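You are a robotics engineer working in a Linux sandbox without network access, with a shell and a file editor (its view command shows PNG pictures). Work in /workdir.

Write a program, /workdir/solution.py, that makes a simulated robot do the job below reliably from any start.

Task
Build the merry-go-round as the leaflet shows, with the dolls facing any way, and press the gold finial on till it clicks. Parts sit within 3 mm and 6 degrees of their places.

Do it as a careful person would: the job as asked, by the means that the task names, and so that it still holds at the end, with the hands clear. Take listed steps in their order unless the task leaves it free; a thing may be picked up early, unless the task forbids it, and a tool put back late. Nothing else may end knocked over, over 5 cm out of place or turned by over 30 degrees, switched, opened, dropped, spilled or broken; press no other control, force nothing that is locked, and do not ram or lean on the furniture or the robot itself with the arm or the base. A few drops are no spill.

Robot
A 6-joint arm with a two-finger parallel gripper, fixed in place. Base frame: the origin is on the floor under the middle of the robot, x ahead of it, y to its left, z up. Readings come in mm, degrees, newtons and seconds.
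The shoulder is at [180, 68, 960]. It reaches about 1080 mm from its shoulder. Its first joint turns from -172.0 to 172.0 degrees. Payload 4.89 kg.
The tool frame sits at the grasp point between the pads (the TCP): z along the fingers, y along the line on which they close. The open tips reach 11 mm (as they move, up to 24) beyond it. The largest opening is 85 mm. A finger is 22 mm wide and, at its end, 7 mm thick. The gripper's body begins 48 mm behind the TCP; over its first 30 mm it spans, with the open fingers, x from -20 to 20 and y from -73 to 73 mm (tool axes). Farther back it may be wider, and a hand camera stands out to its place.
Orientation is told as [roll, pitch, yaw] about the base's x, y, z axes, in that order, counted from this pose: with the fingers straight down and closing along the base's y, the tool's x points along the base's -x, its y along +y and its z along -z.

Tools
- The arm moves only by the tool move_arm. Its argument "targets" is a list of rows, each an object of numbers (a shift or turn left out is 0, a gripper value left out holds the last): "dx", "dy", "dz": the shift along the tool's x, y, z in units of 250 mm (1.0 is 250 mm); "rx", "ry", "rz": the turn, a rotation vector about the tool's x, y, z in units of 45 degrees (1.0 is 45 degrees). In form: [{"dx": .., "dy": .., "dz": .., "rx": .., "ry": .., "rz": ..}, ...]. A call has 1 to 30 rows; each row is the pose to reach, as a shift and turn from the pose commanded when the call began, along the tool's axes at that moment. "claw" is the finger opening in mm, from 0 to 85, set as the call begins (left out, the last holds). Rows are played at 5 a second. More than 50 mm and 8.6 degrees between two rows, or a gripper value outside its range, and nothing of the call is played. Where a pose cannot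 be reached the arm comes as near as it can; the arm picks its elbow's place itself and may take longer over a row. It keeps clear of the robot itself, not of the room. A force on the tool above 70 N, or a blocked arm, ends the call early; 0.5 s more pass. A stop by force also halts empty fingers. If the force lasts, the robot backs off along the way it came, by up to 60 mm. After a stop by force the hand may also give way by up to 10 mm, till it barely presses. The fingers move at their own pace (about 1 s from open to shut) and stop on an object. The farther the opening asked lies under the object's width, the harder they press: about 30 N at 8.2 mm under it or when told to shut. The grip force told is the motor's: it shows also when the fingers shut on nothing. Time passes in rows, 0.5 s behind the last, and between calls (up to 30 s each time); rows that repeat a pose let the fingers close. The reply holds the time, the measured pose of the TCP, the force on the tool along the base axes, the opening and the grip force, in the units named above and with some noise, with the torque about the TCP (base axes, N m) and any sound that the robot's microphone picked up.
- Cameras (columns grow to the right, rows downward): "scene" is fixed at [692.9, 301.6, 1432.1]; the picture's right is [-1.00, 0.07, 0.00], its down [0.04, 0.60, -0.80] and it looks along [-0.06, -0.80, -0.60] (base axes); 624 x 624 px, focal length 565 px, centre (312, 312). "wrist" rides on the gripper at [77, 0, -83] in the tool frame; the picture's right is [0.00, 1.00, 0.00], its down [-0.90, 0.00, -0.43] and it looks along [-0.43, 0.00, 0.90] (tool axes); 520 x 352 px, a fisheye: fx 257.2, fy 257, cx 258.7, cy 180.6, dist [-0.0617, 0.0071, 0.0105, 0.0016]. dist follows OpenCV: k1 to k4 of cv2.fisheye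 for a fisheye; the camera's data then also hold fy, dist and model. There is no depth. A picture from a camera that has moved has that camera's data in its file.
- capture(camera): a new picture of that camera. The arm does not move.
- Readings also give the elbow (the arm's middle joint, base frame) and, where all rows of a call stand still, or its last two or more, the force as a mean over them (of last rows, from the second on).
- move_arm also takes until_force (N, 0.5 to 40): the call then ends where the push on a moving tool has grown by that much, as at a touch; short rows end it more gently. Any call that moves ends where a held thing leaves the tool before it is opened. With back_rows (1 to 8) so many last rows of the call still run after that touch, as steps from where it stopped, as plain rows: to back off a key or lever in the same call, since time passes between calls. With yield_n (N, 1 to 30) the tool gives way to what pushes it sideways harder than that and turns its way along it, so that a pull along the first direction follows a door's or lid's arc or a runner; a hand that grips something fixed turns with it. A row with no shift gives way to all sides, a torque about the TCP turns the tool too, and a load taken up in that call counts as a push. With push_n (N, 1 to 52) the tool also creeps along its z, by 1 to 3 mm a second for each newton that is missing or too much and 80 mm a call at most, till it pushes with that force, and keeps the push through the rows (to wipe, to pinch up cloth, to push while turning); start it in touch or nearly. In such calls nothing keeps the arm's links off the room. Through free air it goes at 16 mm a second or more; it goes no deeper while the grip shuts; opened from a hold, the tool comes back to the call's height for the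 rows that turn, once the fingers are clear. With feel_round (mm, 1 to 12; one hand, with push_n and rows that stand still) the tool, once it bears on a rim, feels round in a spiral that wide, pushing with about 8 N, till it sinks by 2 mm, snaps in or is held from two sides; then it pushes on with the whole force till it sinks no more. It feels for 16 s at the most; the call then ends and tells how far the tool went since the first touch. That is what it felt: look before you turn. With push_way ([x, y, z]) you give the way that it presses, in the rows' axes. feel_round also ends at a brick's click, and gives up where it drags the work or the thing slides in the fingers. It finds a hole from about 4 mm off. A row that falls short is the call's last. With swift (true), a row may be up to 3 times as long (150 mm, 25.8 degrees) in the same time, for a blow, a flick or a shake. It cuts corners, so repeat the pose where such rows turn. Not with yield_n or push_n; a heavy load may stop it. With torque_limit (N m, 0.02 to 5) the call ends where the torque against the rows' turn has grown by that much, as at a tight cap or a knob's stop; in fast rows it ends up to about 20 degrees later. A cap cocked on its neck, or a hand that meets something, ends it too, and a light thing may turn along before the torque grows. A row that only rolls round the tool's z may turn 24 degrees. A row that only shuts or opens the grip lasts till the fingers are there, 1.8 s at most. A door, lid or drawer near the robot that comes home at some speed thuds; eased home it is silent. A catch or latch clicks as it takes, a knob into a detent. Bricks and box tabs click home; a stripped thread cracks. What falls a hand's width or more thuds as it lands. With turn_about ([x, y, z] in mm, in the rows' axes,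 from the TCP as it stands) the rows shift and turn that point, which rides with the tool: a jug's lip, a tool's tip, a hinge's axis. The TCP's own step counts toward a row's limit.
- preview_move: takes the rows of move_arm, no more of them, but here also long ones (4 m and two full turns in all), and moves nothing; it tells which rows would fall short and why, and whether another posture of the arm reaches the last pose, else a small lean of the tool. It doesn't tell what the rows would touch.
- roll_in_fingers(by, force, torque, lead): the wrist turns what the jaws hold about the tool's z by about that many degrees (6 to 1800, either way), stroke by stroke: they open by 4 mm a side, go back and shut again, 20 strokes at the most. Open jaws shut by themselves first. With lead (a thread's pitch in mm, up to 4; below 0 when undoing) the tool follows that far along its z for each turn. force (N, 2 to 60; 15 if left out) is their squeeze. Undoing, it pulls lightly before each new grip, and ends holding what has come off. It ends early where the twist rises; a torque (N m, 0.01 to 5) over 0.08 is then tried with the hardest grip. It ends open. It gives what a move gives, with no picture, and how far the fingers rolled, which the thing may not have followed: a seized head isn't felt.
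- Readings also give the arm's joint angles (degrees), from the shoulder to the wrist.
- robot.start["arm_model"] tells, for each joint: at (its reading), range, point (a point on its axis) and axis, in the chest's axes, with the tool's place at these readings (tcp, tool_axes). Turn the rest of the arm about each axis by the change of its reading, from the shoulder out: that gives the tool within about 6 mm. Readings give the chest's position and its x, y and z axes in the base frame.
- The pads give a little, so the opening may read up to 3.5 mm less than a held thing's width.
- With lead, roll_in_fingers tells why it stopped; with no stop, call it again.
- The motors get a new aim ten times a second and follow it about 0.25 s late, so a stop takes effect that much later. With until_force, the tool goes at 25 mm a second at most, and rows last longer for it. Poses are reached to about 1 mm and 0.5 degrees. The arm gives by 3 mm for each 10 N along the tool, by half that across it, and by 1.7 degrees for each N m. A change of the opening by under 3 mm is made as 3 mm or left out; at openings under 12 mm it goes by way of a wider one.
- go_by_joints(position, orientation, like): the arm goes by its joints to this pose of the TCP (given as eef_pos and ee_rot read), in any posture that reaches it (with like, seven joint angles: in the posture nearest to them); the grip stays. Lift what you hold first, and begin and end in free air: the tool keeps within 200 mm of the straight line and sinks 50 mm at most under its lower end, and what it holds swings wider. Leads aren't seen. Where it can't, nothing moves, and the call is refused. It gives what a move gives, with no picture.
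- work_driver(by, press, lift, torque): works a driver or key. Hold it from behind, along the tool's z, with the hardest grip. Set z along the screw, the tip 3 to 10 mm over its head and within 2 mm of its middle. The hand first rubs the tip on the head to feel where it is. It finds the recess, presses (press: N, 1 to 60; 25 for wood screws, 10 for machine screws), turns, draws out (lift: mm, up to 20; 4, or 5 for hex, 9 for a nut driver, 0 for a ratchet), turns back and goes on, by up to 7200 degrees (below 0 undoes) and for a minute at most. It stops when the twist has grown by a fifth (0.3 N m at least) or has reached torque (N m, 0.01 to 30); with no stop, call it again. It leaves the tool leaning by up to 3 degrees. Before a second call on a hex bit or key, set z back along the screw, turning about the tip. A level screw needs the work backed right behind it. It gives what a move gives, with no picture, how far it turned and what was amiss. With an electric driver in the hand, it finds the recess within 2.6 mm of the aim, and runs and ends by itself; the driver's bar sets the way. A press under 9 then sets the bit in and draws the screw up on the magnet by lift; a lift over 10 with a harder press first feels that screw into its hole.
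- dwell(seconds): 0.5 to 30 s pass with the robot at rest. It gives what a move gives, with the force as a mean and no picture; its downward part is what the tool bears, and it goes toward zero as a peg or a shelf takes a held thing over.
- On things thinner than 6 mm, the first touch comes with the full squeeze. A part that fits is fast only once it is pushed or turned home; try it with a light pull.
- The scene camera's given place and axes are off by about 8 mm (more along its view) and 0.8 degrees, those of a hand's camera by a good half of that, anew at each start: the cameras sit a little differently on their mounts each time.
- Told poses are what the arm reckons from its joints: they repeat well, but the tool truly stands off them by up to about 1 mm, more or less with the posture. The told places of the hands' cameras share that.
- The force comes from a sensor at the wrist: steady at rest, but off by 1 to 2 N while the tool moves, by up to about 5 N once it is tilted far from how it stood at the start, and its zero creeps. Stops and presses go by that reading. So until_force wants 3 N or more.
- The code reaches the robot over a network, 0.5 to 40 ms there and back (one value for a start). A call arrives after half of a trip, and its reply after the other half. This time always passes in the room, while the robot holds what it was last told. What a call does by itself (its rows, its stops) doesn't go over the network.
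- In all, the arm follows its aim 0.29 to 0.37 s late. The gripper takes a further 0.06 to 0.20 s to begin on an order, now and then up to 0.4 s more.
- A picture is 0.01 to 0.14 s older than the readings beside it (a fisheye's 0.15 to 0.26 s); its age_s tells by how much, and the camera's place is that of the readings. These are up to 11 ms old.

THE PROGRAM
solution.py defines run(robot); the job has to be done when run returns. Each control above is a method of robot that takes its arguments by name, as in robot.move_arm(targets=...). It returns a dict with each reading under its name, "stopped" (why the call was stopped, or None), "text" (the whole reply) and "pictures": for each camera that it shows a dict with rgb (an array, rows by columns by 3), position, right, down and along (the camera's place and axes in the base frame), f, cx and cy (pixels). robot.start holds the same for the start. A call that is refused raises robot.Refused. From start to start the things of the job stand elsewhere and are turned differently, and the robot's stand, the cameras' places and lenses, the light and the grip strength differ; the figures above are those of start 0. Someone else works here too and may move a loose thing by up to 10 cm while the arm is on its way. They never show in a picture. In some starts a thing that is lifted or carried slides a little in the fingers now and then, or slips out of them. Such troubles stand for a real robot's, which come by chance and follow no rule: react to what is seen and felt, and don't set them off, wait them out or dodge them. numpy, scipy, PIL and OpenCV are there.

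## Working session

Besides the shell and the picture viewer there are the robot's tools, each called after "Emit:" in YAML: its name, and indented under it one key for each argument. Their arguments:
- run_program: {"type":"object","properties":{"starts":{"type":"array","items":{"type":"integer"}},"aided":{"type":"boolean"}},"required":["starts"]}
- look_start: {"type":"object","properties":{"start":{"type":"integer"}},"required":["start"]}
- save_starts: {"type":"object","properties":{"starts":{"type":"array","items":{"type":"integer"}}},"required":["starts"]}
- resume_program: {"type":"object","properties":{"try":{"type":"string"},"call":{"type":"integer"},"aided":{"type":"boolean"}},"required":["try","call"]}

Start 0 reads:
time: 0.0
eef_pos: [354.7, -246.5, 1091.2]
ee_rot: [-0.1, 0.0, 0.0]
contact_force: [0.0, 0.0, 0.0]
torque: [0.0, 0.0, 0.0]
finger_gap: 85.1
gripper_force: 0.0
joint angles: [-60.3, -17.9, 0.0, 112.5, 94.6, 90.1, -60.3]
elbow: [1.0, 116.9, 1364.1]
chest position: [-0.0, 0.2, 960.0]
chest axes: [[1.0, -0.0002, 0.0], [0.0002, 1.0, 0.0], [0.0, 0.0, 1.0]]
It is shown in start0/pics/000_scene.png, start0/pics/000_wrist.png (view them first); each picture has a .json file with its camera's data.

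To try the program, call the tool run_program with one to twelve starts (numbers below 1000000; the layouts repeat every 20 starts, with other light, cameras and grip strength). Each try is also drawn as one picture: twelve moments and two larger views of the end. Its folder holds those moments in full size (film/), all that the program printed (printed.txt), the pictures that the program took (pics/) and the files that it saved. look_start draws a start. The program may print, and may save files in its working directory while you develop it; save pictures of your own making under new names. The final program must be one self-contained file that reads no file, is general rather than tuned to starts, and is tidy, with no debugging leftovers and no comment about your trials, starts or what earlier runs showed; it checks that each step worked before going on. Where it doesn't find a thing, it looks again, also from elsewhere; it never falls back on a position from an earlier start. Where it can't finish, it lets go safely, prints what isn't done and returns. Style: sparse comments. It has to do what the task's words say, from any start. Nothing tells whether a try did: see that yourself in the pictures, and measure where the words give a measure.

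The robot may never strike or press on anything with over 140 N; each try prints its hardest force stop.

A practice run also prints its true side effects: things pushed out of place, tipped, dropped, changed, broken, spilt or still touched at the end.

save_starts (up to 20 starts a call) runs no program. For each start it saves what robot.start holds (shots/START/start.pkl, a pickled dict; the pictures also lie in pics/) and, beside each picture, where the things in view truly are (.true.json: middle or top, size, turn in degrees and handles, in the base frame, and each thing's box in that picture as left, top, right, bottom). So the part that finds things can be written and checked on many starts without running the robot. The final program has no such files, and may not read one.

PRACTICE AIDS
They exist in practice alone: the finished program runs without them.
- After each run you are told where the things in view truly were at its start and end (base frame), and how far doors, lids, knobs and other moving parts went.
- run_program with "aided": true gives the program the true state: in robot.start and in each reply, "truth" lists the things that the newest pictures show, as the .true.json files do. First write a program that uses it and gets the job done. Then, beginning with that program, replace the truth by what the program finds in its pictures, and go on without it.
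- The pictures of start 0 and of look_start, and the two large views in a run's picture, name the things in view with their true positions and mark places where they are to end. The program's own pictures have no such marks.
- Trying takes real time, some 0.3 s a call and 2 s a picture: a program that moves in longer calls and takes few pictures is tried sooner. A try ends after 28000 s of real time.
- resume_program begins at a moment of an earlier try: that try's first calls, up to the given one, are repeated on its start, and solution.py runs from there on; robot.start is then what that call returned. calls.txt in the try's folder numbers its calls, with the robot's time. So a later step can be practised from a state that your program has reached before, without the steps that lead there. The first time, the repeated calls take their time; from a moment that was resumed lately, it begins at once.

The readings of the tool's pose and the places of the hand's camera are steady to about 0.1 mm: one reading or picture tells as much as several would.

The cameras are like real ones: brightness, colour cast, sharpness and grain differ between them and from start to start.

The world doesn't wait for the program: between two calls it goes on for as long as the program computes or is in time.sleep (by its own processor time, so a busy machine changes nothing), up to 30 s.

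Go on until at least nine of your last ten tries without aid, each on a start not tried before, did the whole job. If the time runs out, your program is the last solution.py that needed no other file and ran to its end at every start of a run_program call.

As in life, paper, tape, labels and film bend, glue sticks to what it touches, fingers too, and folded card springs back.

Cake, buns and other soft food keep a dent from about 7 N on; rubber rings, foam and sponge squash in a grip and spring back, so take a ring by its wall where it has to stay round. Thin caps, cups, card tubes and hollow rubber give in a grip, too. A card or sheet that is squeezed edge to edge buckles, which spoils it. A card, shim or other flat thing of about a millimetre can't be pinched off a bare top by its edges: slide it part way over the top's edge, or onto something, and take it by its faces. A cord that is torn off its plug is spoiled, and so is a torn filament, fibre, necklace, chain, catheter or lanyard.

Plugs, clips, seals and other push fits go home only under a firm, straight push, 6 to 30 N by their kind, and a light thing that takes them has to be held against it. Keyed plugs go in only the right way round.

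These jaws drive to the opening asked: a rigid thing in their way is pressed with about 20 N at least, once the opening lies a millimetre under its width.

```bash
cd /workdir; ls -laR . | head -50; cat start0/pics/*.json
```

```text
.:
total 16
drwxr-xr-x  4 agent agent 4096 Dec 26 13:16 .
drwxr-xr-x 22 root  root  4096 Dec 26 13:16 ..
drwxr-xr-x  2 agent agent 4096 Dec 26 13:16 pics
drwxr-xr-x  3 agent agent 4096 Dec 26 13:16 start0

./pics:
total 8
drwxr-xr-x 2 agent agent 4096 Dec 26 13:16 .
drwxr-xr-x 4 agent agent 4096 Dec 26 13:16 ..

./start0:
total 12
drwxr-xr-x 3 agent agent 4096 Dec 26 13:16 .
drwxr-xr-x 4 agent agent 4096 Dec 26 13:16 ..
drwxr-xr-x 2 agent agent 4096 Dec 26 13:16 pics

./start0/pics:
total 932
drwxr-xr-x 2 agent agent   4096 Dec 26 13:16 .
drwxr-xr-x 3 agent agent   4096 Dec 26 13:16 ..
-rw-r--r-- 1 agent agent    195 Jan  1  1970 000_scene.json
-rw-r--r-- 1 agent agent 642859 Jan  1  1970 000_scene.png
-rw-r--r-- 1 agent agent    271 Jan  1  1970 000_wrist.json
-rw-r--r-- 1 agent agent 294875 Jan  1  1970 000_wrist.png
{"position": [692.9, 301.6, 1432.1], "right": [-0.9973, 0.0733, 0.0], "down": [0.0442, 0.6007, -0.7983], "along": [-0.0585, -0.7961, -0.6023], "f": 565.0, "cx": 312.0, "cy": 312.0, "age_s": 0.06}{"position": [277.6, -246.0, 1173.6], "right": [0.0035, 1.0, -0.0027], "down": [0.9034, -0.0021, 0.4288], "along": [0.4288, -0.004, -0.9034], "f": 257.2, "cx": 258.7, "cy": 180.6, "fy": 257.0, "dist": [-0.0617, 0.0071, 0.0105, 0.0016], "model": "fisheye", "age_s": 0.227}
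```

View /workdir/start0/pics/000_scene.png

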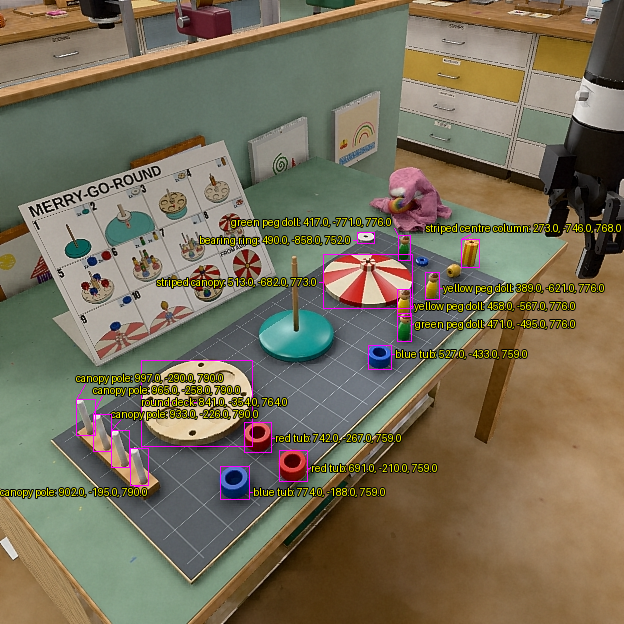

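View /workdir/start0/pics/000_wrist.png

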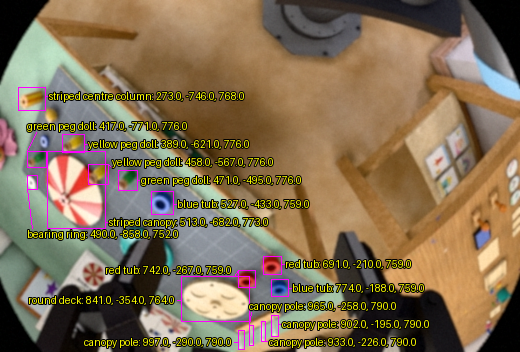

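Emit:
save_starts:
  starts: [0,1,2,3,4,5,6,7,8,9,10,11,12,13,14,15,16,17,18,19]

```text
shots/0: start.pkl, pics/000_scene.true.json, pics/000_wrist.true.json
shots/1: start.pkl, pics/000_scene.true.json, pics/000_wrist.true.json
shots/2: start.pkl, pics/000_scene.true.json, pics/000_wrist.true.json
shots/3: start.pkl, pics/000_scene.true.json, pics/000_wrist.true.json
shots/4: start.pkl, pics/000_scene.true.json, pics/000_wrist.true.json
shots/5: start.pkl, pics/000_scene.true.json, pics/000_wrist.true.json
shots/6: start.pkl, pics/000_scene.true.json, pics/000_wrist.true.json
shots/7: start.pkl, pics/000_scene.true.json, pics/000_wrist.true.json
shots/8: start.pkl, pics/000_scene.true.json, pics/000_wrist.true.json
shots/9: start.pkl, pics/000_scene.true.json, pics/000_wrist.true.json
shots/10: start.pkl, pics/000_scene.true.json, pics/000_wrist.true.json
shots/11: start.pkl, pics/000_scene.true.json, pics/000_wrist.true.json
shots/12: start.pkl, pics/000_scene.true.json, pics/000_wrist.true.json
shots/13: start.pkl, pics/000_scene.true.json, pics/000_wrist.true.json
shots/14: start.pkl, pics/000_scene.true.json, pics/000_wrist.true.json
shots/15: start.pkl, pics/000_scene.true.json, pics/000_wrist.true.json
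shots/16: start.pkl, pics/000_scene.true.json, pics/000_wrist.true.json
shots/17: start.pkl, pics/000_scene.true.json, pics/000_wrist.true.json
shots/18: start.pkl, pics/000_scene.true.json, pics/000_wrist.true.json
shots/19: start.pkl, pics/000_scene.true.json, pics/000_wrist.true.json
```

```bash
cd /workdir; ls -R shots | head -30; nproc; free -g; python3 -c "import cv2,scipy,numpy,sys;print(cv2.__version__,scipy.__version__,numpy.__version__,sys.version)"; pip list 2>/dev/null
```

```text
shots:
0
1
10
11
12
13
14
15
16
17
18
19
2
3
4
5
6
7
8
9

shots/0:
pics
start.pkl

shots/0/pics:
000_scene.json
000_scene.png
000_scene.true.json
2
               total        used        free      shared  buff/cache   available
Mem:               3           0           3           0           0           3
Swap:              0           0           0
4.12.0 1.16.1 2.3.5 3.13.15 (main, Aug  5 2026, 12:25:43) [GCC 15.3.0]
```

```bash
cd /workdir; cat shots/0/pics/000_scene.true.json; echo; python3 -c "
import pickle
d=pickle.load(open('shots/0/start.pkl','rb'))
for k,v in d.items():
    if k!='pictures': print(k,v)
for k,v in d['pictures'].items(): print(k,{a:(b if a!='rgb' else b.shape) for a,b in v.items()})
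"
```

```text
{"time_s": 0.0, "things": [{"name": "bearing ring", "centre": [490.0, -858.0, 752.0], "size": [40.0, 40.0, 8.0], "yaw": 162.0, "tilt": 0, "foot_top_z": [748.0, 756.0], "box": [357, 232, 374, 243]}, {"name": "round deck", "centre": [841.0, -354.0, 764.0], "size": [178.0, 178.0, 32.0], "yaw": -135.0, "tilt": 0, "foot_top_z": [748.0, 780.0], "box": [141, 360, 252, 446]}, {"name": "striped centre column", "centre": [273.0, -746.0, 768.0], "size": [30.0, 30.0, 57.0], "yaw": -176.0, "tilt": 0, "foot_top_z": [740.0, 797.0], "box": [461, 239, 479, 267]}, {"name": "red tub", "centre": [691.0, -210.0, 759.0], "size": [40.0, 40.0, 22.0], "yaw": 145.0, "tilt": 0, "foot_top_z": [748.0, 770.0], "box": [279, 450, 307, 481]}, {"name": "yellow peg doll", "centre": [389.0, -621.0, 776.0], "size": [22.0, 22.0, 56.0], "yaw": -158.0, "tilt": 0, "foot_top_z": [748.0, 804.0], "box": [425, 272, 439, 299]}, {"name": "canopy pole", "centre": [902.0, -195.0, 790.0], "size": [10.0, 10.0, 85.0], "yaw": -135.0, "tilt": 0, "foot_top_z": [748.0, 833.0], "box": [130, 448, 148, 485]}, {"name": "blue tub", "centre": [774.0, -188.0, 759.0], "size": [40.0, 40.0, 22.0], "yaw": -135.0, "tilt": 0, "foot_top_z": [748.0, 770.0], "box": [220, 466, 249, 499]}, {"name": "green peg doll", "centre": [471.0, -495.0, 776.0], "size": [22.0, 22.0, 56.0], "yaw": -152.0, "tilt": 0, "foot_top_z": [748.0, 804.0], "box": [397, 313, 411, 341]}, {"name": "canopy pole", "centre": [933.0, -226.0, 790.0], "size": [10.0, 10.0, 85.0], "yaw": -135.0, "tilt": 0, "foot_top_z": [748.0, 833.0], "box": [111, 430, 129, 467]}, {"name": "red tub", "centre": [742.0, -267.0, 759.0], "size": [40.0, 40.0, 22.0], "yaw": 126.0, "tilt": 0, "foot_top_z": [748.0, 770.0], "box": [244, 422, 271, 452]}, {"name": "yellow peg doll", "centre":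 [458.0, -567.0, 776.0], "size": [22.0, 22.0, 56.0], "yaw": -150.0, "tilt": 0, "foot_top_z": [748.0, 804.0], "box": [397, 289, 410, 316]}, {"name": "canopy pole", "centre": [965.0, -258.0, 790.0], "size": [10.0, 10.0, 85.0], "yaw": -135.0, "tilt": 0, "foot_top_z": [748.0, 833.0], "box": [93, 414, 111, 451]}, {"name": "blue tub", "centre": [527.0, -433.0, 759.0], "size": [40.0, 40.0, 22.0], "yaw": -92.0, "tilt": 0, "foot_top_z": [748.0, 770.0], "box": [368, 345, 391, 369]}, {"name": "green peg doll", "centre": [417.0, -771.0, 776.0], "size": [22.0, 22.0, 56.0], "yaw": -27.0, "tilt": 0, "foot_top_z": [748.0, 804.0], "box": [398, 235, 410, 260]}, {"name": "canopy pole", "centre": [997.0, -290.0, 790.0], "size": [10.0, 10.0, 85.0], "yaw": -135.0, "tilt": 0, "foot_top_z": [748.0, 833.0], "box": [76, 399, 95, 435]}, {"name": "striped canopy", "centre": [513.0, -682.0, 773.0], "size": [188.0, 188.0, 50.0], "yaw": -135.0, "tilt": 0, "foot_top_z": [748.0, 798.0], "box": [323, 254, 412, 308]}]}
stopped None
text time: 0.0
eef_pos: [354.7, -246.5, 1091.2]
ee_rot: [-0.1, 0.0, 0.0]
contact_force: [0.0, 0.0, 0.0]
torque: [0.0, 0.0, 0.0]
finger_gap: 85.1
gripper_force: 0.0
joint angles: [-60.3, -17.9, 0.0, 112.5, 94.6, 90.1, -60.3]
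elbow: [1.0, 116.9, 1364.1]
chest position: [-0.0, 0.2, 960.0]
chest axes: [[1.0, -0.0002, 0.0], [0.0002, 1.0, 0.0], [0.0, 0.0, 1.0]]
time 0.0
eef_pos [354.7, -246.5, 1091.2]
ee_rot [-0.1, 0.0, 0.0]
contact_force [0.0, 0.0, 0.0]
torque [0.0, 0.0, 0.0]
finger_gap 85.1
gripper_force 0.0
joint angles [-60.3, -17.9, 0.0, 112.5, 94.6, 90.1, -60.3]
elbow [1.0, 116.9, 1364.1]
chest position [-0.0, 0.2, 960.0]
chest axes [[1.0, -0.0002, 0.0], [0.0002, 1.0, 0.0], [0.0, 0.0, 1.0]]
arm_model {'at': [-60.29, -17.94, 0.0, 112.51, 94.61, 90.05, -60.28], 'range': [[-170.0, 170.0], [-95.0, 112.0], [0.0, 0.0], [2.0, 164.0], [-66.0, 273.0], [-170.0, 170.0], [-175.0, 175.0]], 'point': [[60.0, 0.0, 0.0], [179.9, 68.4, 0.0], [179.9, 68.4, 0.0], [1.2, 117.2, 404.3], [194.8, -222.2, 373.1], [305.2, -159.3, 373.1], [354.7, -246.2, 273.2]], 'axis': [[0.0, 0.0, 1.0], [0.8686, 0.4956, 0.0], [0.0, 0.0, 0.0], [0.8686, 0.4956, 0.0], [-0.8686, -0.4956, 0.0], [-0.4956, 0.8686, -0.0009], [-0.0004, -0.0012, -1.0]], 'slides': [False, False, False, False, False, False, False], 'tcp': [354.6, -246.4, 131.2], 'tool_axes': [[-1.0, 0.0002, 0.0004], [0.0002, 1.0, -0.0012], [-0.0004, -0.0012, -1.0]]}
scene {'position': array([ 692.9,  301.6, 1432.1]), 'right': array([-0.9973,  0.0733,  0.    ]), 'down': array([ 0.0442,  0.6007, -0.7983]), 'along': array([-0.0585, -0.7961, -0.6023]), 'f': 565.0, 'cx': 312.0, 'cy': 312.0, 'age_s': 0.06, 'rgb': (624, 624, 3)}
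wrist {'position': array([ 277.6, -246. , 1173.6]), 'right': array([ 0.0035,  1.    , -0.0027]), 'down': array([ 0.9034, -0.0021,  0.4288]), 'along': array([ 0.4288, -0.004 , -0.9034]), 'f': 257.2, 'cx': 258.7, 'cy': 180.6, 'fy': 257.0, 'dist': array([-0.0617,  0.0071,  0.0105,  0.0016]), 'model': 'fisheye', 'age_s': 0.227, 'rgb': (352, 520, 3)}
```

```bash
cd /workdir; mkdir -p v; python3 -c "
from PIL import Image
im=Image.open('shots/0/pics/000_scene.png')
im.crop((0,130,312,400)).resize((1404,1215),Image.LANCZOS).save('v/a.png')
im.crop((40,200,520,560)).resize((1440,1080),Image.LANCZOS).save('v/b.png')
"
```

```text
(no output)
```

View /workdir/v/a.png

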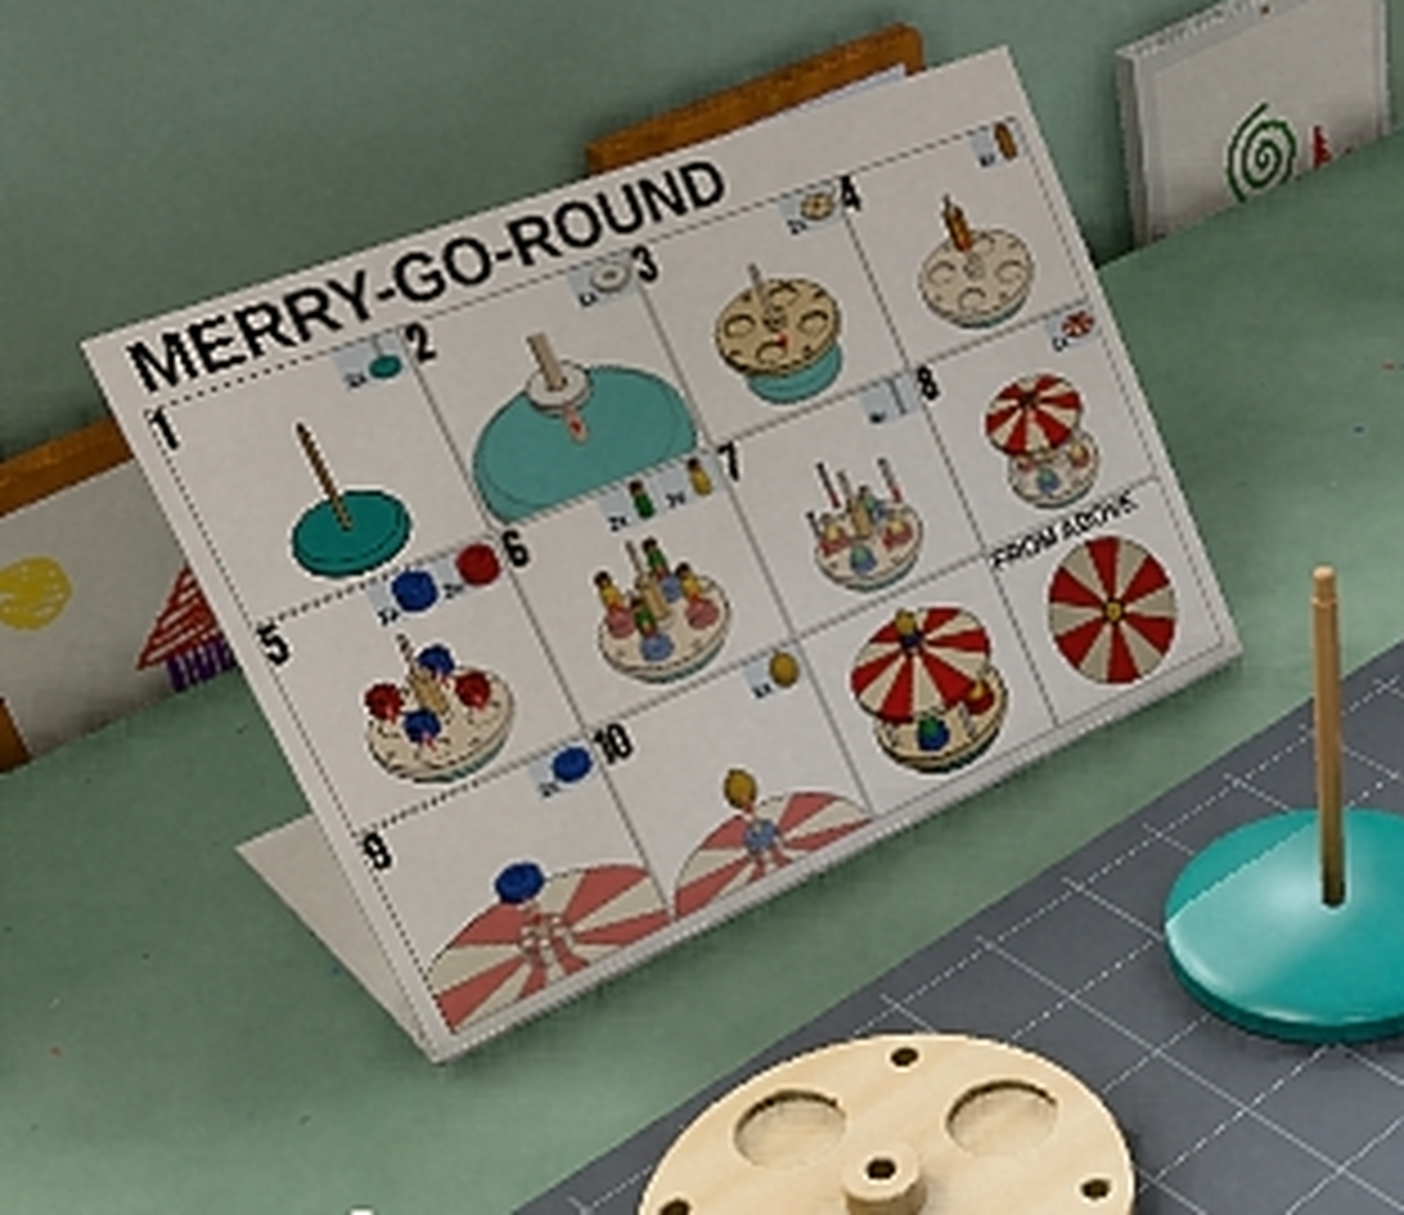

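View /workdir/v/b.png

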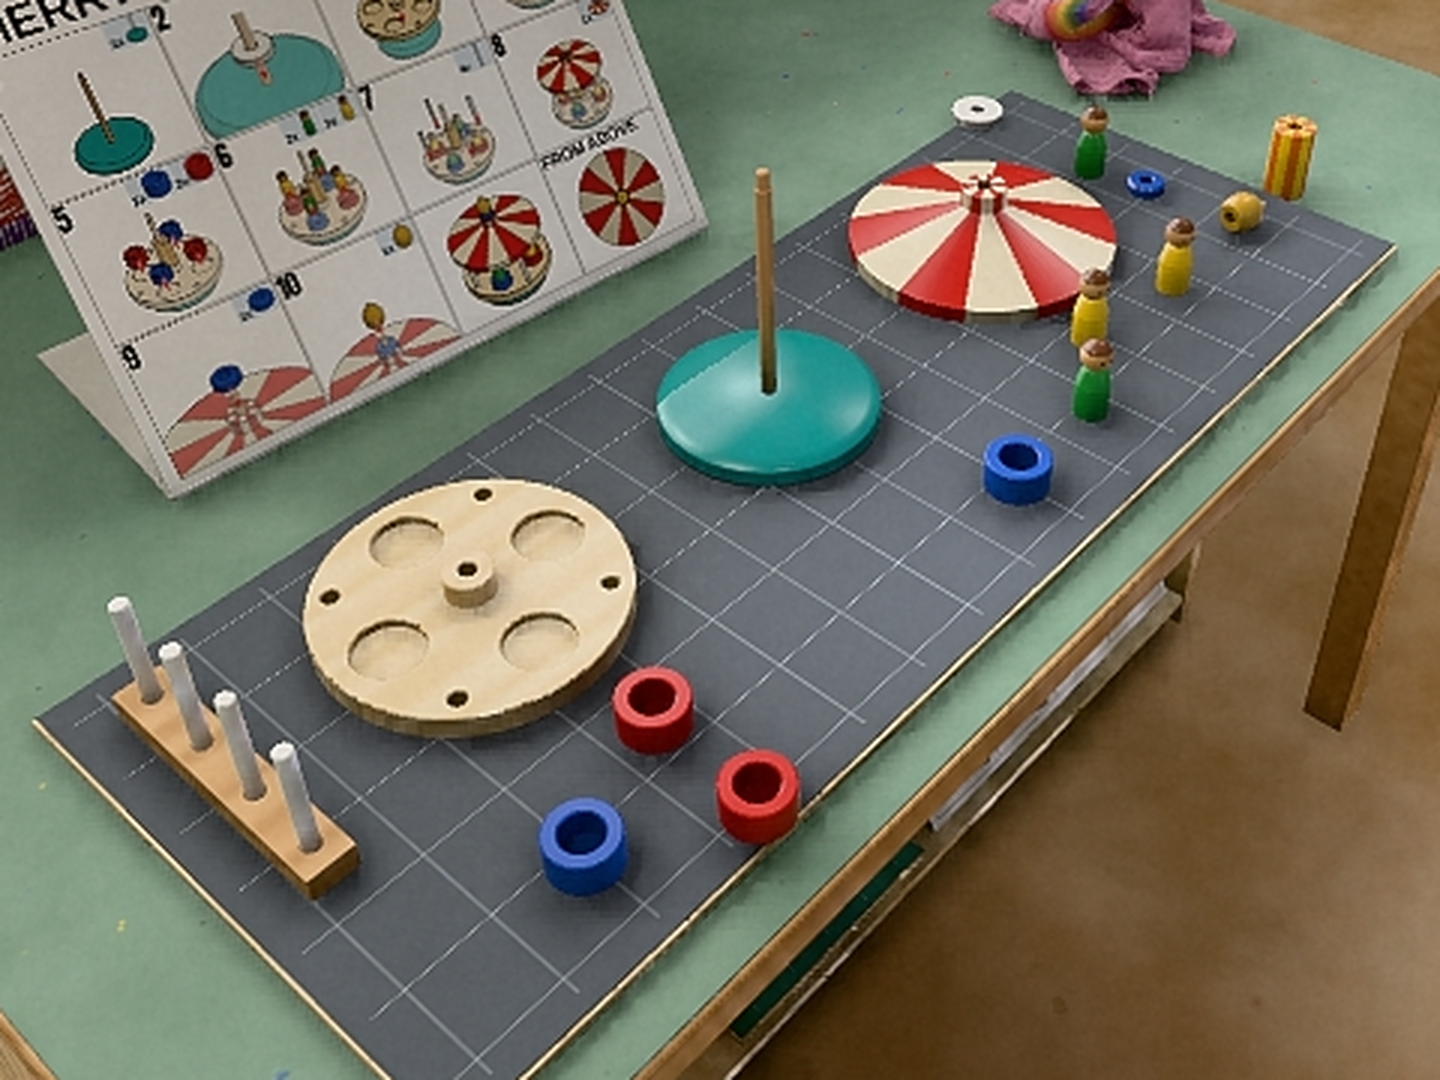

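```bash
cd /workdir; python3 -c "
from PIL import Image,ImageDraw
for k in range(5):
    W=Image.new('RGB',(1248,1248))
    for j in range(4):
        s=k*4+j
        im=Image.open(f'shots/{s}/pics/000_scene.png').convert('RGB')
        ImageDraw.Draw(im).text((5,5),str(s),fill=(255,255,0))
        W.paste(im,((j%2)*624,(j//2)*624))
    W.save(f'v/m{k}.png')
"
python3 -c "
import json,pickle
for s in range(20):
    d=pickle.load(open(f'shots/{s}/start.pkl','rb'))
    p=d['pictures']['scene']
    print(s,d['eef_pos'],d['ee_rot'],d['chest position'],p['position'],p['along'],p['f'],d['pictures']['wrist']['f'],d['pictures']['wrist']['dist'])
    t=json.load(open(f'shots/{s}/pics/000_scene.true.json'))['things']
    for o in t: print('    ',o['name'],o['centre'],o['size'],o['yaw'],o['tilt'],o['foot_top_z'])
" > v/all.txt; head -120 v/all.txt
```

```text
0 [354.7, -246.5, 1091.2] [-0.1, 0.0, 0.0] [-0.0, 0.2, 960.0] [ 692.9  301.6 1432.1] [-0.0585 -0.7961 -0.6023] 565.0 257.2 [-0.0617  0.0071  0.0105  0.0016]
     bearing ring [490.0, -858.0, 752.0] [40.0, 40.0, 8.0] 162.0 0 [748.0, 756.0]
     round deck [841.0, -354.0, 764.0] [178.0, 178.0, 32.0] -135.0 0 [748.0, 780.0]
     striped centre column [273.0, -746.0, 768.0] [30.0, 30.0, 57.0] -176.0 0 [740.0, 797.0]
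     red tub [691.0, -210.0, 759.0] [40.0, 40.0, 22.0] 145.0 0 [748.0, 770.0]
     yellow peg doll [389.0, -621.0, 776.0] [22.0, 22.0, 56.0] -158.0 0 [748.0, 804.0]
     canopy pole [902.0, -195.0, 790.0] [10.0, 10.0, 85.0] -135.0 0 [748.0, 833.0]
     blue tub [774.0, -188.0, 759.0] [40.0, 40.0, 22.0] -135.0 0 [748.0, 770.0]
     green peg doll [471.0, -495.0, 776.0] [22.0, 22.0, 56.0] -152.0 0 [748.0, 804.0]
     canopy pole [933.0, -226.0, 790.0] [10.0, 10.0, 85.0] -135.0 0 [748.0, 833.0]
     red tub [742.0, -267.0, 759.0] [40.0, 40.0, 22.0] 126.0 0 [748.0, 770.0]
     yellow peg doll [458.0, -567.0, 776.0] [22.0, 22.0, 56.0] -150.0 0 [748.0, 804.0]
     canopy pole [965.0, -258.0, 790.0] [10.0, 10.0, 85.0] -135.0 0 [748.0, 833.0]
     blue tub [527.0, -433.0, 759.0] [40.0, 40.0, 22.0] -92.0 0 [748.0, 770.0]
     green peg doll [417.0, -771.0, 776.0] [22.0, 22.0, 56.0] -27.0 0 [748.0, 804.0]
     canopy pole [997.0, -290.0, 790.0] [10.0, 10.0, 85.0] -135.0 0 [748.0, 833.0]
     striped canopy [513.0, -682.0, 773.0] [188.0, 188.0, 50.0] -135.0 0 [748.0, 798.0]
1 [54.2, -531.8, 1035.8] [0.0, 0.0, -0.2] [0.0, -0.1, 960.1] [-221.6 -869.6 1403.1] [ 0.7174  0.3462 -0.6045] 634.7 257.2 [-0.0617  0.0071  0.0105  0.0016]
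     bearing ring [239.0, -789.0, 752.0] [40.0, 40.0, 8.0] -121.0 0 [748.0, 756.0]
     round deck [691.0, -328.0, 764.0] [178.0, 178.0, 32.0] -59.0 0 [748.0, 780.0]
     striped centre column [153.0, -598.0, 776.0] [30.0, 30.0, 57.0] -14.0 0 [748.0, 805.0]
     red tub [598.0, -121.0, 756.0] [40.0, 40.0, 22.0] -47.0 17 [740.0, 772.0]
     yellow peg doll [369.0, -475.0, 776.0] [22.0, 22.0, 56.0] 74.0 0 [748.0, 804.0]
     canopy pole [760.0, -195.0, 790.0] [10.0, 10.0, 85.0] -135.0 0 [748.0, 833.0]
     blue tub [633.0, -188.0, 759.0] [40.0, 40.0, 22.0] -135.0 0 [748.0, 770.0]
     green peg doll [391.0, -426.0, 776.0] [22.0, 22.0, 56.0] 0.0 0 [748.0, 804.0]
     canopy pole [792.0, -226.0, 790.0] [10.0, 10.0, 85.0] -135.0 0 [748.0, 833.0]
     red tub [580.0, -241.0, 759.0] [40.0, 40.0, 22.0] -135.0 0 [748.0, 770.0]
     yellow peg doll [246.0, -595.0, 776.0] [22.0, 22.0, 56.0] -115.0 0 [748.0, 804.0]
     canopy pole [824.0, -258.0, 790.0] [10.0, 10.0, 85.0] -135.0 0 [748.0, 833.0]
     blue tub [462.0, -385.0, 759.0] [40.0, 40.0, 22.0] -27.0 0 [748.0, 770.0]
     green peg doll [142.0, -697.0, 776.0] [22.0, 22.0, 56.0] 45.0 0 [748.0, 804.0]
     canopy pole [856.0, -290.0, 790.0] [10.0, 10.0, 85.0] -135.0 0 [748.0, 833.0]
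     striped canopy [371.0, -682.0, 773.0] [188.0, 188.0, 50.0] -135.0 0 [748.0, 798.0]
2 [96.7, -439.6, 1037.4] [0.1, 0.0, -0.1] [-0.1, -0.0, 960.0] [ 558.   131.5 1659.1] [-0.1052 -0.6061 -0.7884] 626.4 257.2 [-0.0617  0.0071  0.0105  0.0016]
     bearing ring [272.0, -866.0, 752.0] [40.0, 40.0, 8.0] -135.0 0 [748.0, 756.0]
     round deck [650.0, -415.0, 764.0] [178.0, 178.0, 32.0] -24.0 0 [748.0, 780.0]
     striped centre column [219.0, -789.0, 776.0] [30.0, 30.0, 57.0] -43.0 0 [748.0, 805.0]
     red tub [857.0, -276.0, 755.0] [40.0, 40.0, 22.0] 86.0 15 [738.0, 773.0]
     yellow peg doll [351.0, -525.0, 776.0] [22.0, 22.0, 56.0] 4.0 0 [748.0, 804.0]
     canopy pole [725.0, -230.0, 790.0] [10.0, 10.0, 85.0] -135.0 0 [748.0, 833.0]
     blue tub [598.0, -223.0, 759.0] [40.0, 40.0, 22.0] -135.0 0 [748.0, 770.0]
     green peg doll [413.0, -461.0, 776.0] [22.0, 22.0, 56.0] 32.0 0 [748.0, 804.0]
     canopy pole [757.0, -262.0, 790.0] [10.0, 10.0, 85.0] -135.0 0 [748.0, 833.0]
     red tub [569.0, -279.0, 759.0] [40.0, 40.0, 22.0] 129.0 0 [748.0, 770.0]
     yellow peg doll [204.0, -675.0, 776.0] [22.0, 22.0, 56.0] 85.0 0 [748.0, 804.0]
     canopy pole [788.0, -293.0, 790.0] [10.0, 10.0, 85.0] -135.0 0 [748.0, 833.0]
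     blue tub [461.0, -372.0, 759.0] [40.0, 40.0, 22.0] -22.0 0 [748.0, 770.0]
     green peg doll [81.0, -664.0, 776.0] [22.0, 22.0, 56.0] 78.0 0 [748.0, 804.0]
     canopy pole [820.0, -325.0, 790.0] [10.0, 10.0, 85.0] -135.0 0 [748.0, 833.0]
     striped canopy [336.0, -718.0, 773.0] [188.0, 188.0, 50.0] -135.0 0 [748.0, 798.0]
3 [326.8, -529.1, 1043.5] [0.0, 0.0, 0.0] [0.1, 0.0, 959.9] [ 572.6  398.7 1482.2] [-0.0839 -0.7274 -0.6811] 658.7 257.2 [-0.0617  0.0071  0.0105  0.0016]
     bearing ring [55.0, -573.0, 752.0] [40.0, 40.0, 8.0] -74.0 25 [736.0, 767.0]
     round deck [647.0, -255.0, 764.0] [178.0, 178.0, 32.0] -157.0 0 [748.0, 780.0]
     striped centre column [100.0, -641.0, 768.0] [30.0, 30.0, 57.0] -39.0 0 [740.0, 797.0]
     red tub [631.0, -14.0, 759.0] [40.0, 40.0, 22.0] -121.0 0 [748.0, 770.0]
     yellow peg doll [226.0, -469.0, 776.0] [22.0, 22.0, 56.0] -34.0 0 [748.0, 804.0]
     canopy pole [725.0, -88.0, 790.0] [10.0, 10.0, 85.0] -135.0 0 [748.0, 833.0]
     blue tub [598.0, -81.0, 759.0] [40.0, 40.0, 22.0] -135.0 0 [748.0, 770.0]
     green peg doll [202.0, -529.0, 776.0] [22.0, 22.0, 56.0] 69.0 0 [748.0, 804.0]
     canopy pole [757.0, -120.0, 790.0] [10.0, 10.0, 85.0] -135.0 0 [748.0, 833.0]
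     red tub [544.0, -134.0, 759.0] [40.0, 40.0, 22.0] -135.0 0 [748.0, 770.0]
     yellow peg doll [450.0, -512.0, 776.0] [22.0, 22.0, 56.0] -165.0 0 [748.0, 804.0]
     canopy pole [788.0, -152.0, 790.0] [10.0, 10.0, 85.0] -135.0 0 [748.0, 833.0]
     blue tub [399.0, -304.0, 759.0] [40.0, 40.0, 22.0] -80.0 0 [748.0, 770.0]
     green peg doll [134.0, -669.0, 768.0] [22.0, 22.0, 56.0] -129.0 0 [740.0, 796.0]
     canopy pole [820.0, -184.0, 790.0] [10.0, 10.0, 85.0] -135.0 0 [748.0, 833.0]
     striped canopy [336.0, -576.0, 773.0] [188.0, 188.0, 50.0] -135.0 0 [748.0, 798.0]
4 [453.8, -372.3, 1057.6] [0.0, 0.0, 0.0] [0.1, 0.1, 959.9] [-281.4 -696.7 1463.1] [ 0.7471  0.143  -0.6491] 632.1 257.2 [-0.0617  0.0071  0.0105  0.0016]
     bearing ring [343.0, -866.0, 752.0] [40.0, 40.0, 8.0] -135.0 0 [748.0, 756.0]
     round deck [718.0, -365.0, 764.0] [178.0, 178.0, 32.0] 47.0 0 [748.0, 780.0]
     striped centre column [213.0, -850.0, 754.0] [30.0, 30.0, 57.0] -39.0 90 [733.0, 776.0]
     red tub [574.0, -222.0, 757.0] [40.0, 40.0, 22.0] -133.0 21 [739.0, 775.0]
     yellow peg doll [662.0, -591.0, 776.0] [22.0, 22.0, 56.0] 88.0 0 [748.0, 804.0]
     canopy pole [795.0, -230.0, 790.0] [10.0, 10.0, 85.0] -135.0 0 [748.0, 833.0]
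     blue tub [668.0, -223.0, 759.0] [40.0, 40.0, 22.0] -135.0 0 [748.0, 770.0]
     green peg doll [444.0, -496.0, 776.0] [22.0, 22.0, 56.0] -179.0 0 [748.0, 804.0]
     canopy pole [827.0, -262.0, 790.0] [10.0, 10.0, 85.0] -135.0 0 [748.0, 833.0]
     red tub [615.0, -276.0, 759.0] [40.0, 40.0, 22.0] -135.0 0 [748.0, 770.0]
     yellow peg doll [296.0, -644.0, 776.0] [22.0, 22.0, 56.0] -16.0 0 [748.0, 804.0]
     canopy pole [859.0, -293.0, 790.0] [10.0, 10.0, 85.0] -135.0 0 [748.0, 833.0]
     blue tub [540.0, -409.0, 759.0] [40.0, 40.0, 22.0] -33.0 0 [748.0, 770.0]
     green peg doll [154.0, -687.0, 776.0] [22.0, 22.0, 56.0] -6.0 0 [748.0, 804.0]
     canopy pole [891.0, -325.0, 790.0] [10.0, 10.0, 85.0] -135.0 0 [748.0, 833.0]
     striped canopy [407.0, -718.0, 773.0] [188.0, 188.0, 50.0] -135.0 0 [748.0, 798.0]
5 [105.3, -594.7, 1021.0] [0.0, 0.0, -0.1] [-0.0, 0.1, 959.9] [ 612.3  274.  1385.4] [-0.0607 -0.823  -0.5648] 543.8 257.2 [-0.0617  0.0071  0.0105  0.0016]
     bearing ring [378.0, -902.0, 752.0] [40.0, 40.0, 8.0] -135.0 0 [748.0, 756.0]
     round deck [771.0, -424.0, 764.0] [178.0, 178.0, 32.0] -135.0 0 [748.0, 780.0]
     striped centre column [208.0, -685.0, 776.0] [30.0, 30.0, 57.0] 54.0 0 [748.0, 805.0]
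     red tub [615.0, -263.0, 759.0] [40.0, 40.0, 22.0] -101.0 0 [748.0, 770.0]
     yellow peg doll [633.0, -687.0, 776.0] [22.0, 22.0, 56.0] -1.0 0 [748.0, 804.0]
     canopy pole [831.0, -265.0, 790.0] [10.0, 10.0, 85.0] -135.0 0 [748.0, 833.0]
     blue tub [720.0, -239.0, 759.0] [40.0, 40.0, 22.0] 125.0 0 [748.0, 770.0]
     green peg doll [535.0, -687.0, 776.0] [22.0, 22.0, 56.0] 6.0 0 [748.0, 804.0]
     canopy pole [863.0, -297.0, 790.0] [10.0, 10.0, 85.0] -135.0 0 [748.0, 833.0]
     red tub [662.0, -335.0, 759.0] [40.0, 40.0, 22.0] 106.0 0 [748.0, 770.0]
     yellow peg doll [360.0, -669.0, 776.0] [22.0, 22.0, 56.0] -81.0 0 [748.0, 804.0]
     canopy pole [894.0, -329.0, 790.0] [10.0, 10.0, 85.0] -135.0 0 [748.0, 833.0]
     blue tub [549.0, -415.0, 759.0] [40.0, 40.0, 22.0] 28.0 0 [748.0, 770.0]
     green peg doll [282.0, -712.0, 776.0] [22.0, 22.0, 56.0] -11.0 0 [748.0, 804.0]
     canopy pole [926.0, -361.0, 790.0] [10.0, 10.0, 85.0] -135.0 0 [748.0, 833.0]
     striped canopy [440.0, -772.0, 773.0] [188.0, 188.0, 50.0] 133.0 0 [748.0, 798.0]
6 [597.5, -90.6, 1075.8] [0.0, 0.0, -0.1] [-0.1, -0.0, 959.8] [-265.1 -287.5 1496.9] [ 0.7552 -0.1376 -0.6409] 520.6 257.2 [-0.0617  0.0071  0.0105  0.0016]
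     bearing ring [362.0, -812.0, 752.0] [40.0, 40.0, 8.0] -52.0 0 [748.0, 756.0]
     round deck [735.0, -318.0, 764.0] [178.0, 178.0, 32.0] -135.0 0 [748.0, 780.0]
     striped centre column [177.0, -756.0, 754.0] [30.0, 30.0, 57.0] -41.0 90 [736.0, 773.0]
     red tub [684.0, -62.0, 759.0] [40.0, 40.0, 22.0] 59.0 0 [748.0, 770.0]
     yellow peg doll [298.0, -536.0, 776.0] [22.0, 22.0, 56.0] -130.0 0 [748.0, 804.0]
     canopy pole [795.0, -159.0, 790.0] [10.0, 10.0, 85.0] -135.0 0 [748.0, 833.0]
     blue tub [668.0, -152.0, 759.0] [40.0, 40.0, 22.0] -135.0 0 [748.0, 770.0]
     green peg doll [503.0, -344.0, 776.0] [22.0, 22.0, 56.0] 139.0 0 [748.0, 804.0]
     canopy pole [827.0, -191.0, 790.0] [10.0, 10.0, 85.0] -135.0 0 [748.0, 833.0]
     red tub [615.0, -205.0, 759.0] [40.0, 40.0, 22.0] -135.0 0 [748.0, 770.0]
     yellow peg doll [247.0, -569.0, 776.0] [22.0, 22.0, 56.0] -135.0 0 [748.0, 804.0]
     canopy pole [859.0, -223.0, 790.0] [10.0, 10.0, 85.0] -135.0 0 [748.0, 833.0]
     blue tub [576.0, -289.0, 759.0] [40.0, 40.0, 22.0] -90.0 0 [748.0, 770.0]
     green peg doll [179.0, -611.0, 776.0] [22.0, 22.0, 56.0] -7.0 0 [748.0, 804.0]
     canopy pole [891.0, -255.0, 790.0] [10.0, 10.0, 85.0] -135.0 0 [748.0, 833.0]
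     striped canopy [406.0, -647.0, 773.0] [188.0, 188.0, 50.0] -135.0 0 [748.0, 798.0]
7 [239.0, -500.9, 1099.5] [0.0, 0.0, 0.0] [0.0, 0.1, 959.9] [ 717.1  167.8 1688.8] [-0.1525 -0.4876 -0.8596] 546.1 257.2 [-0.0617  0.0071  0.0105  0.0016]
```

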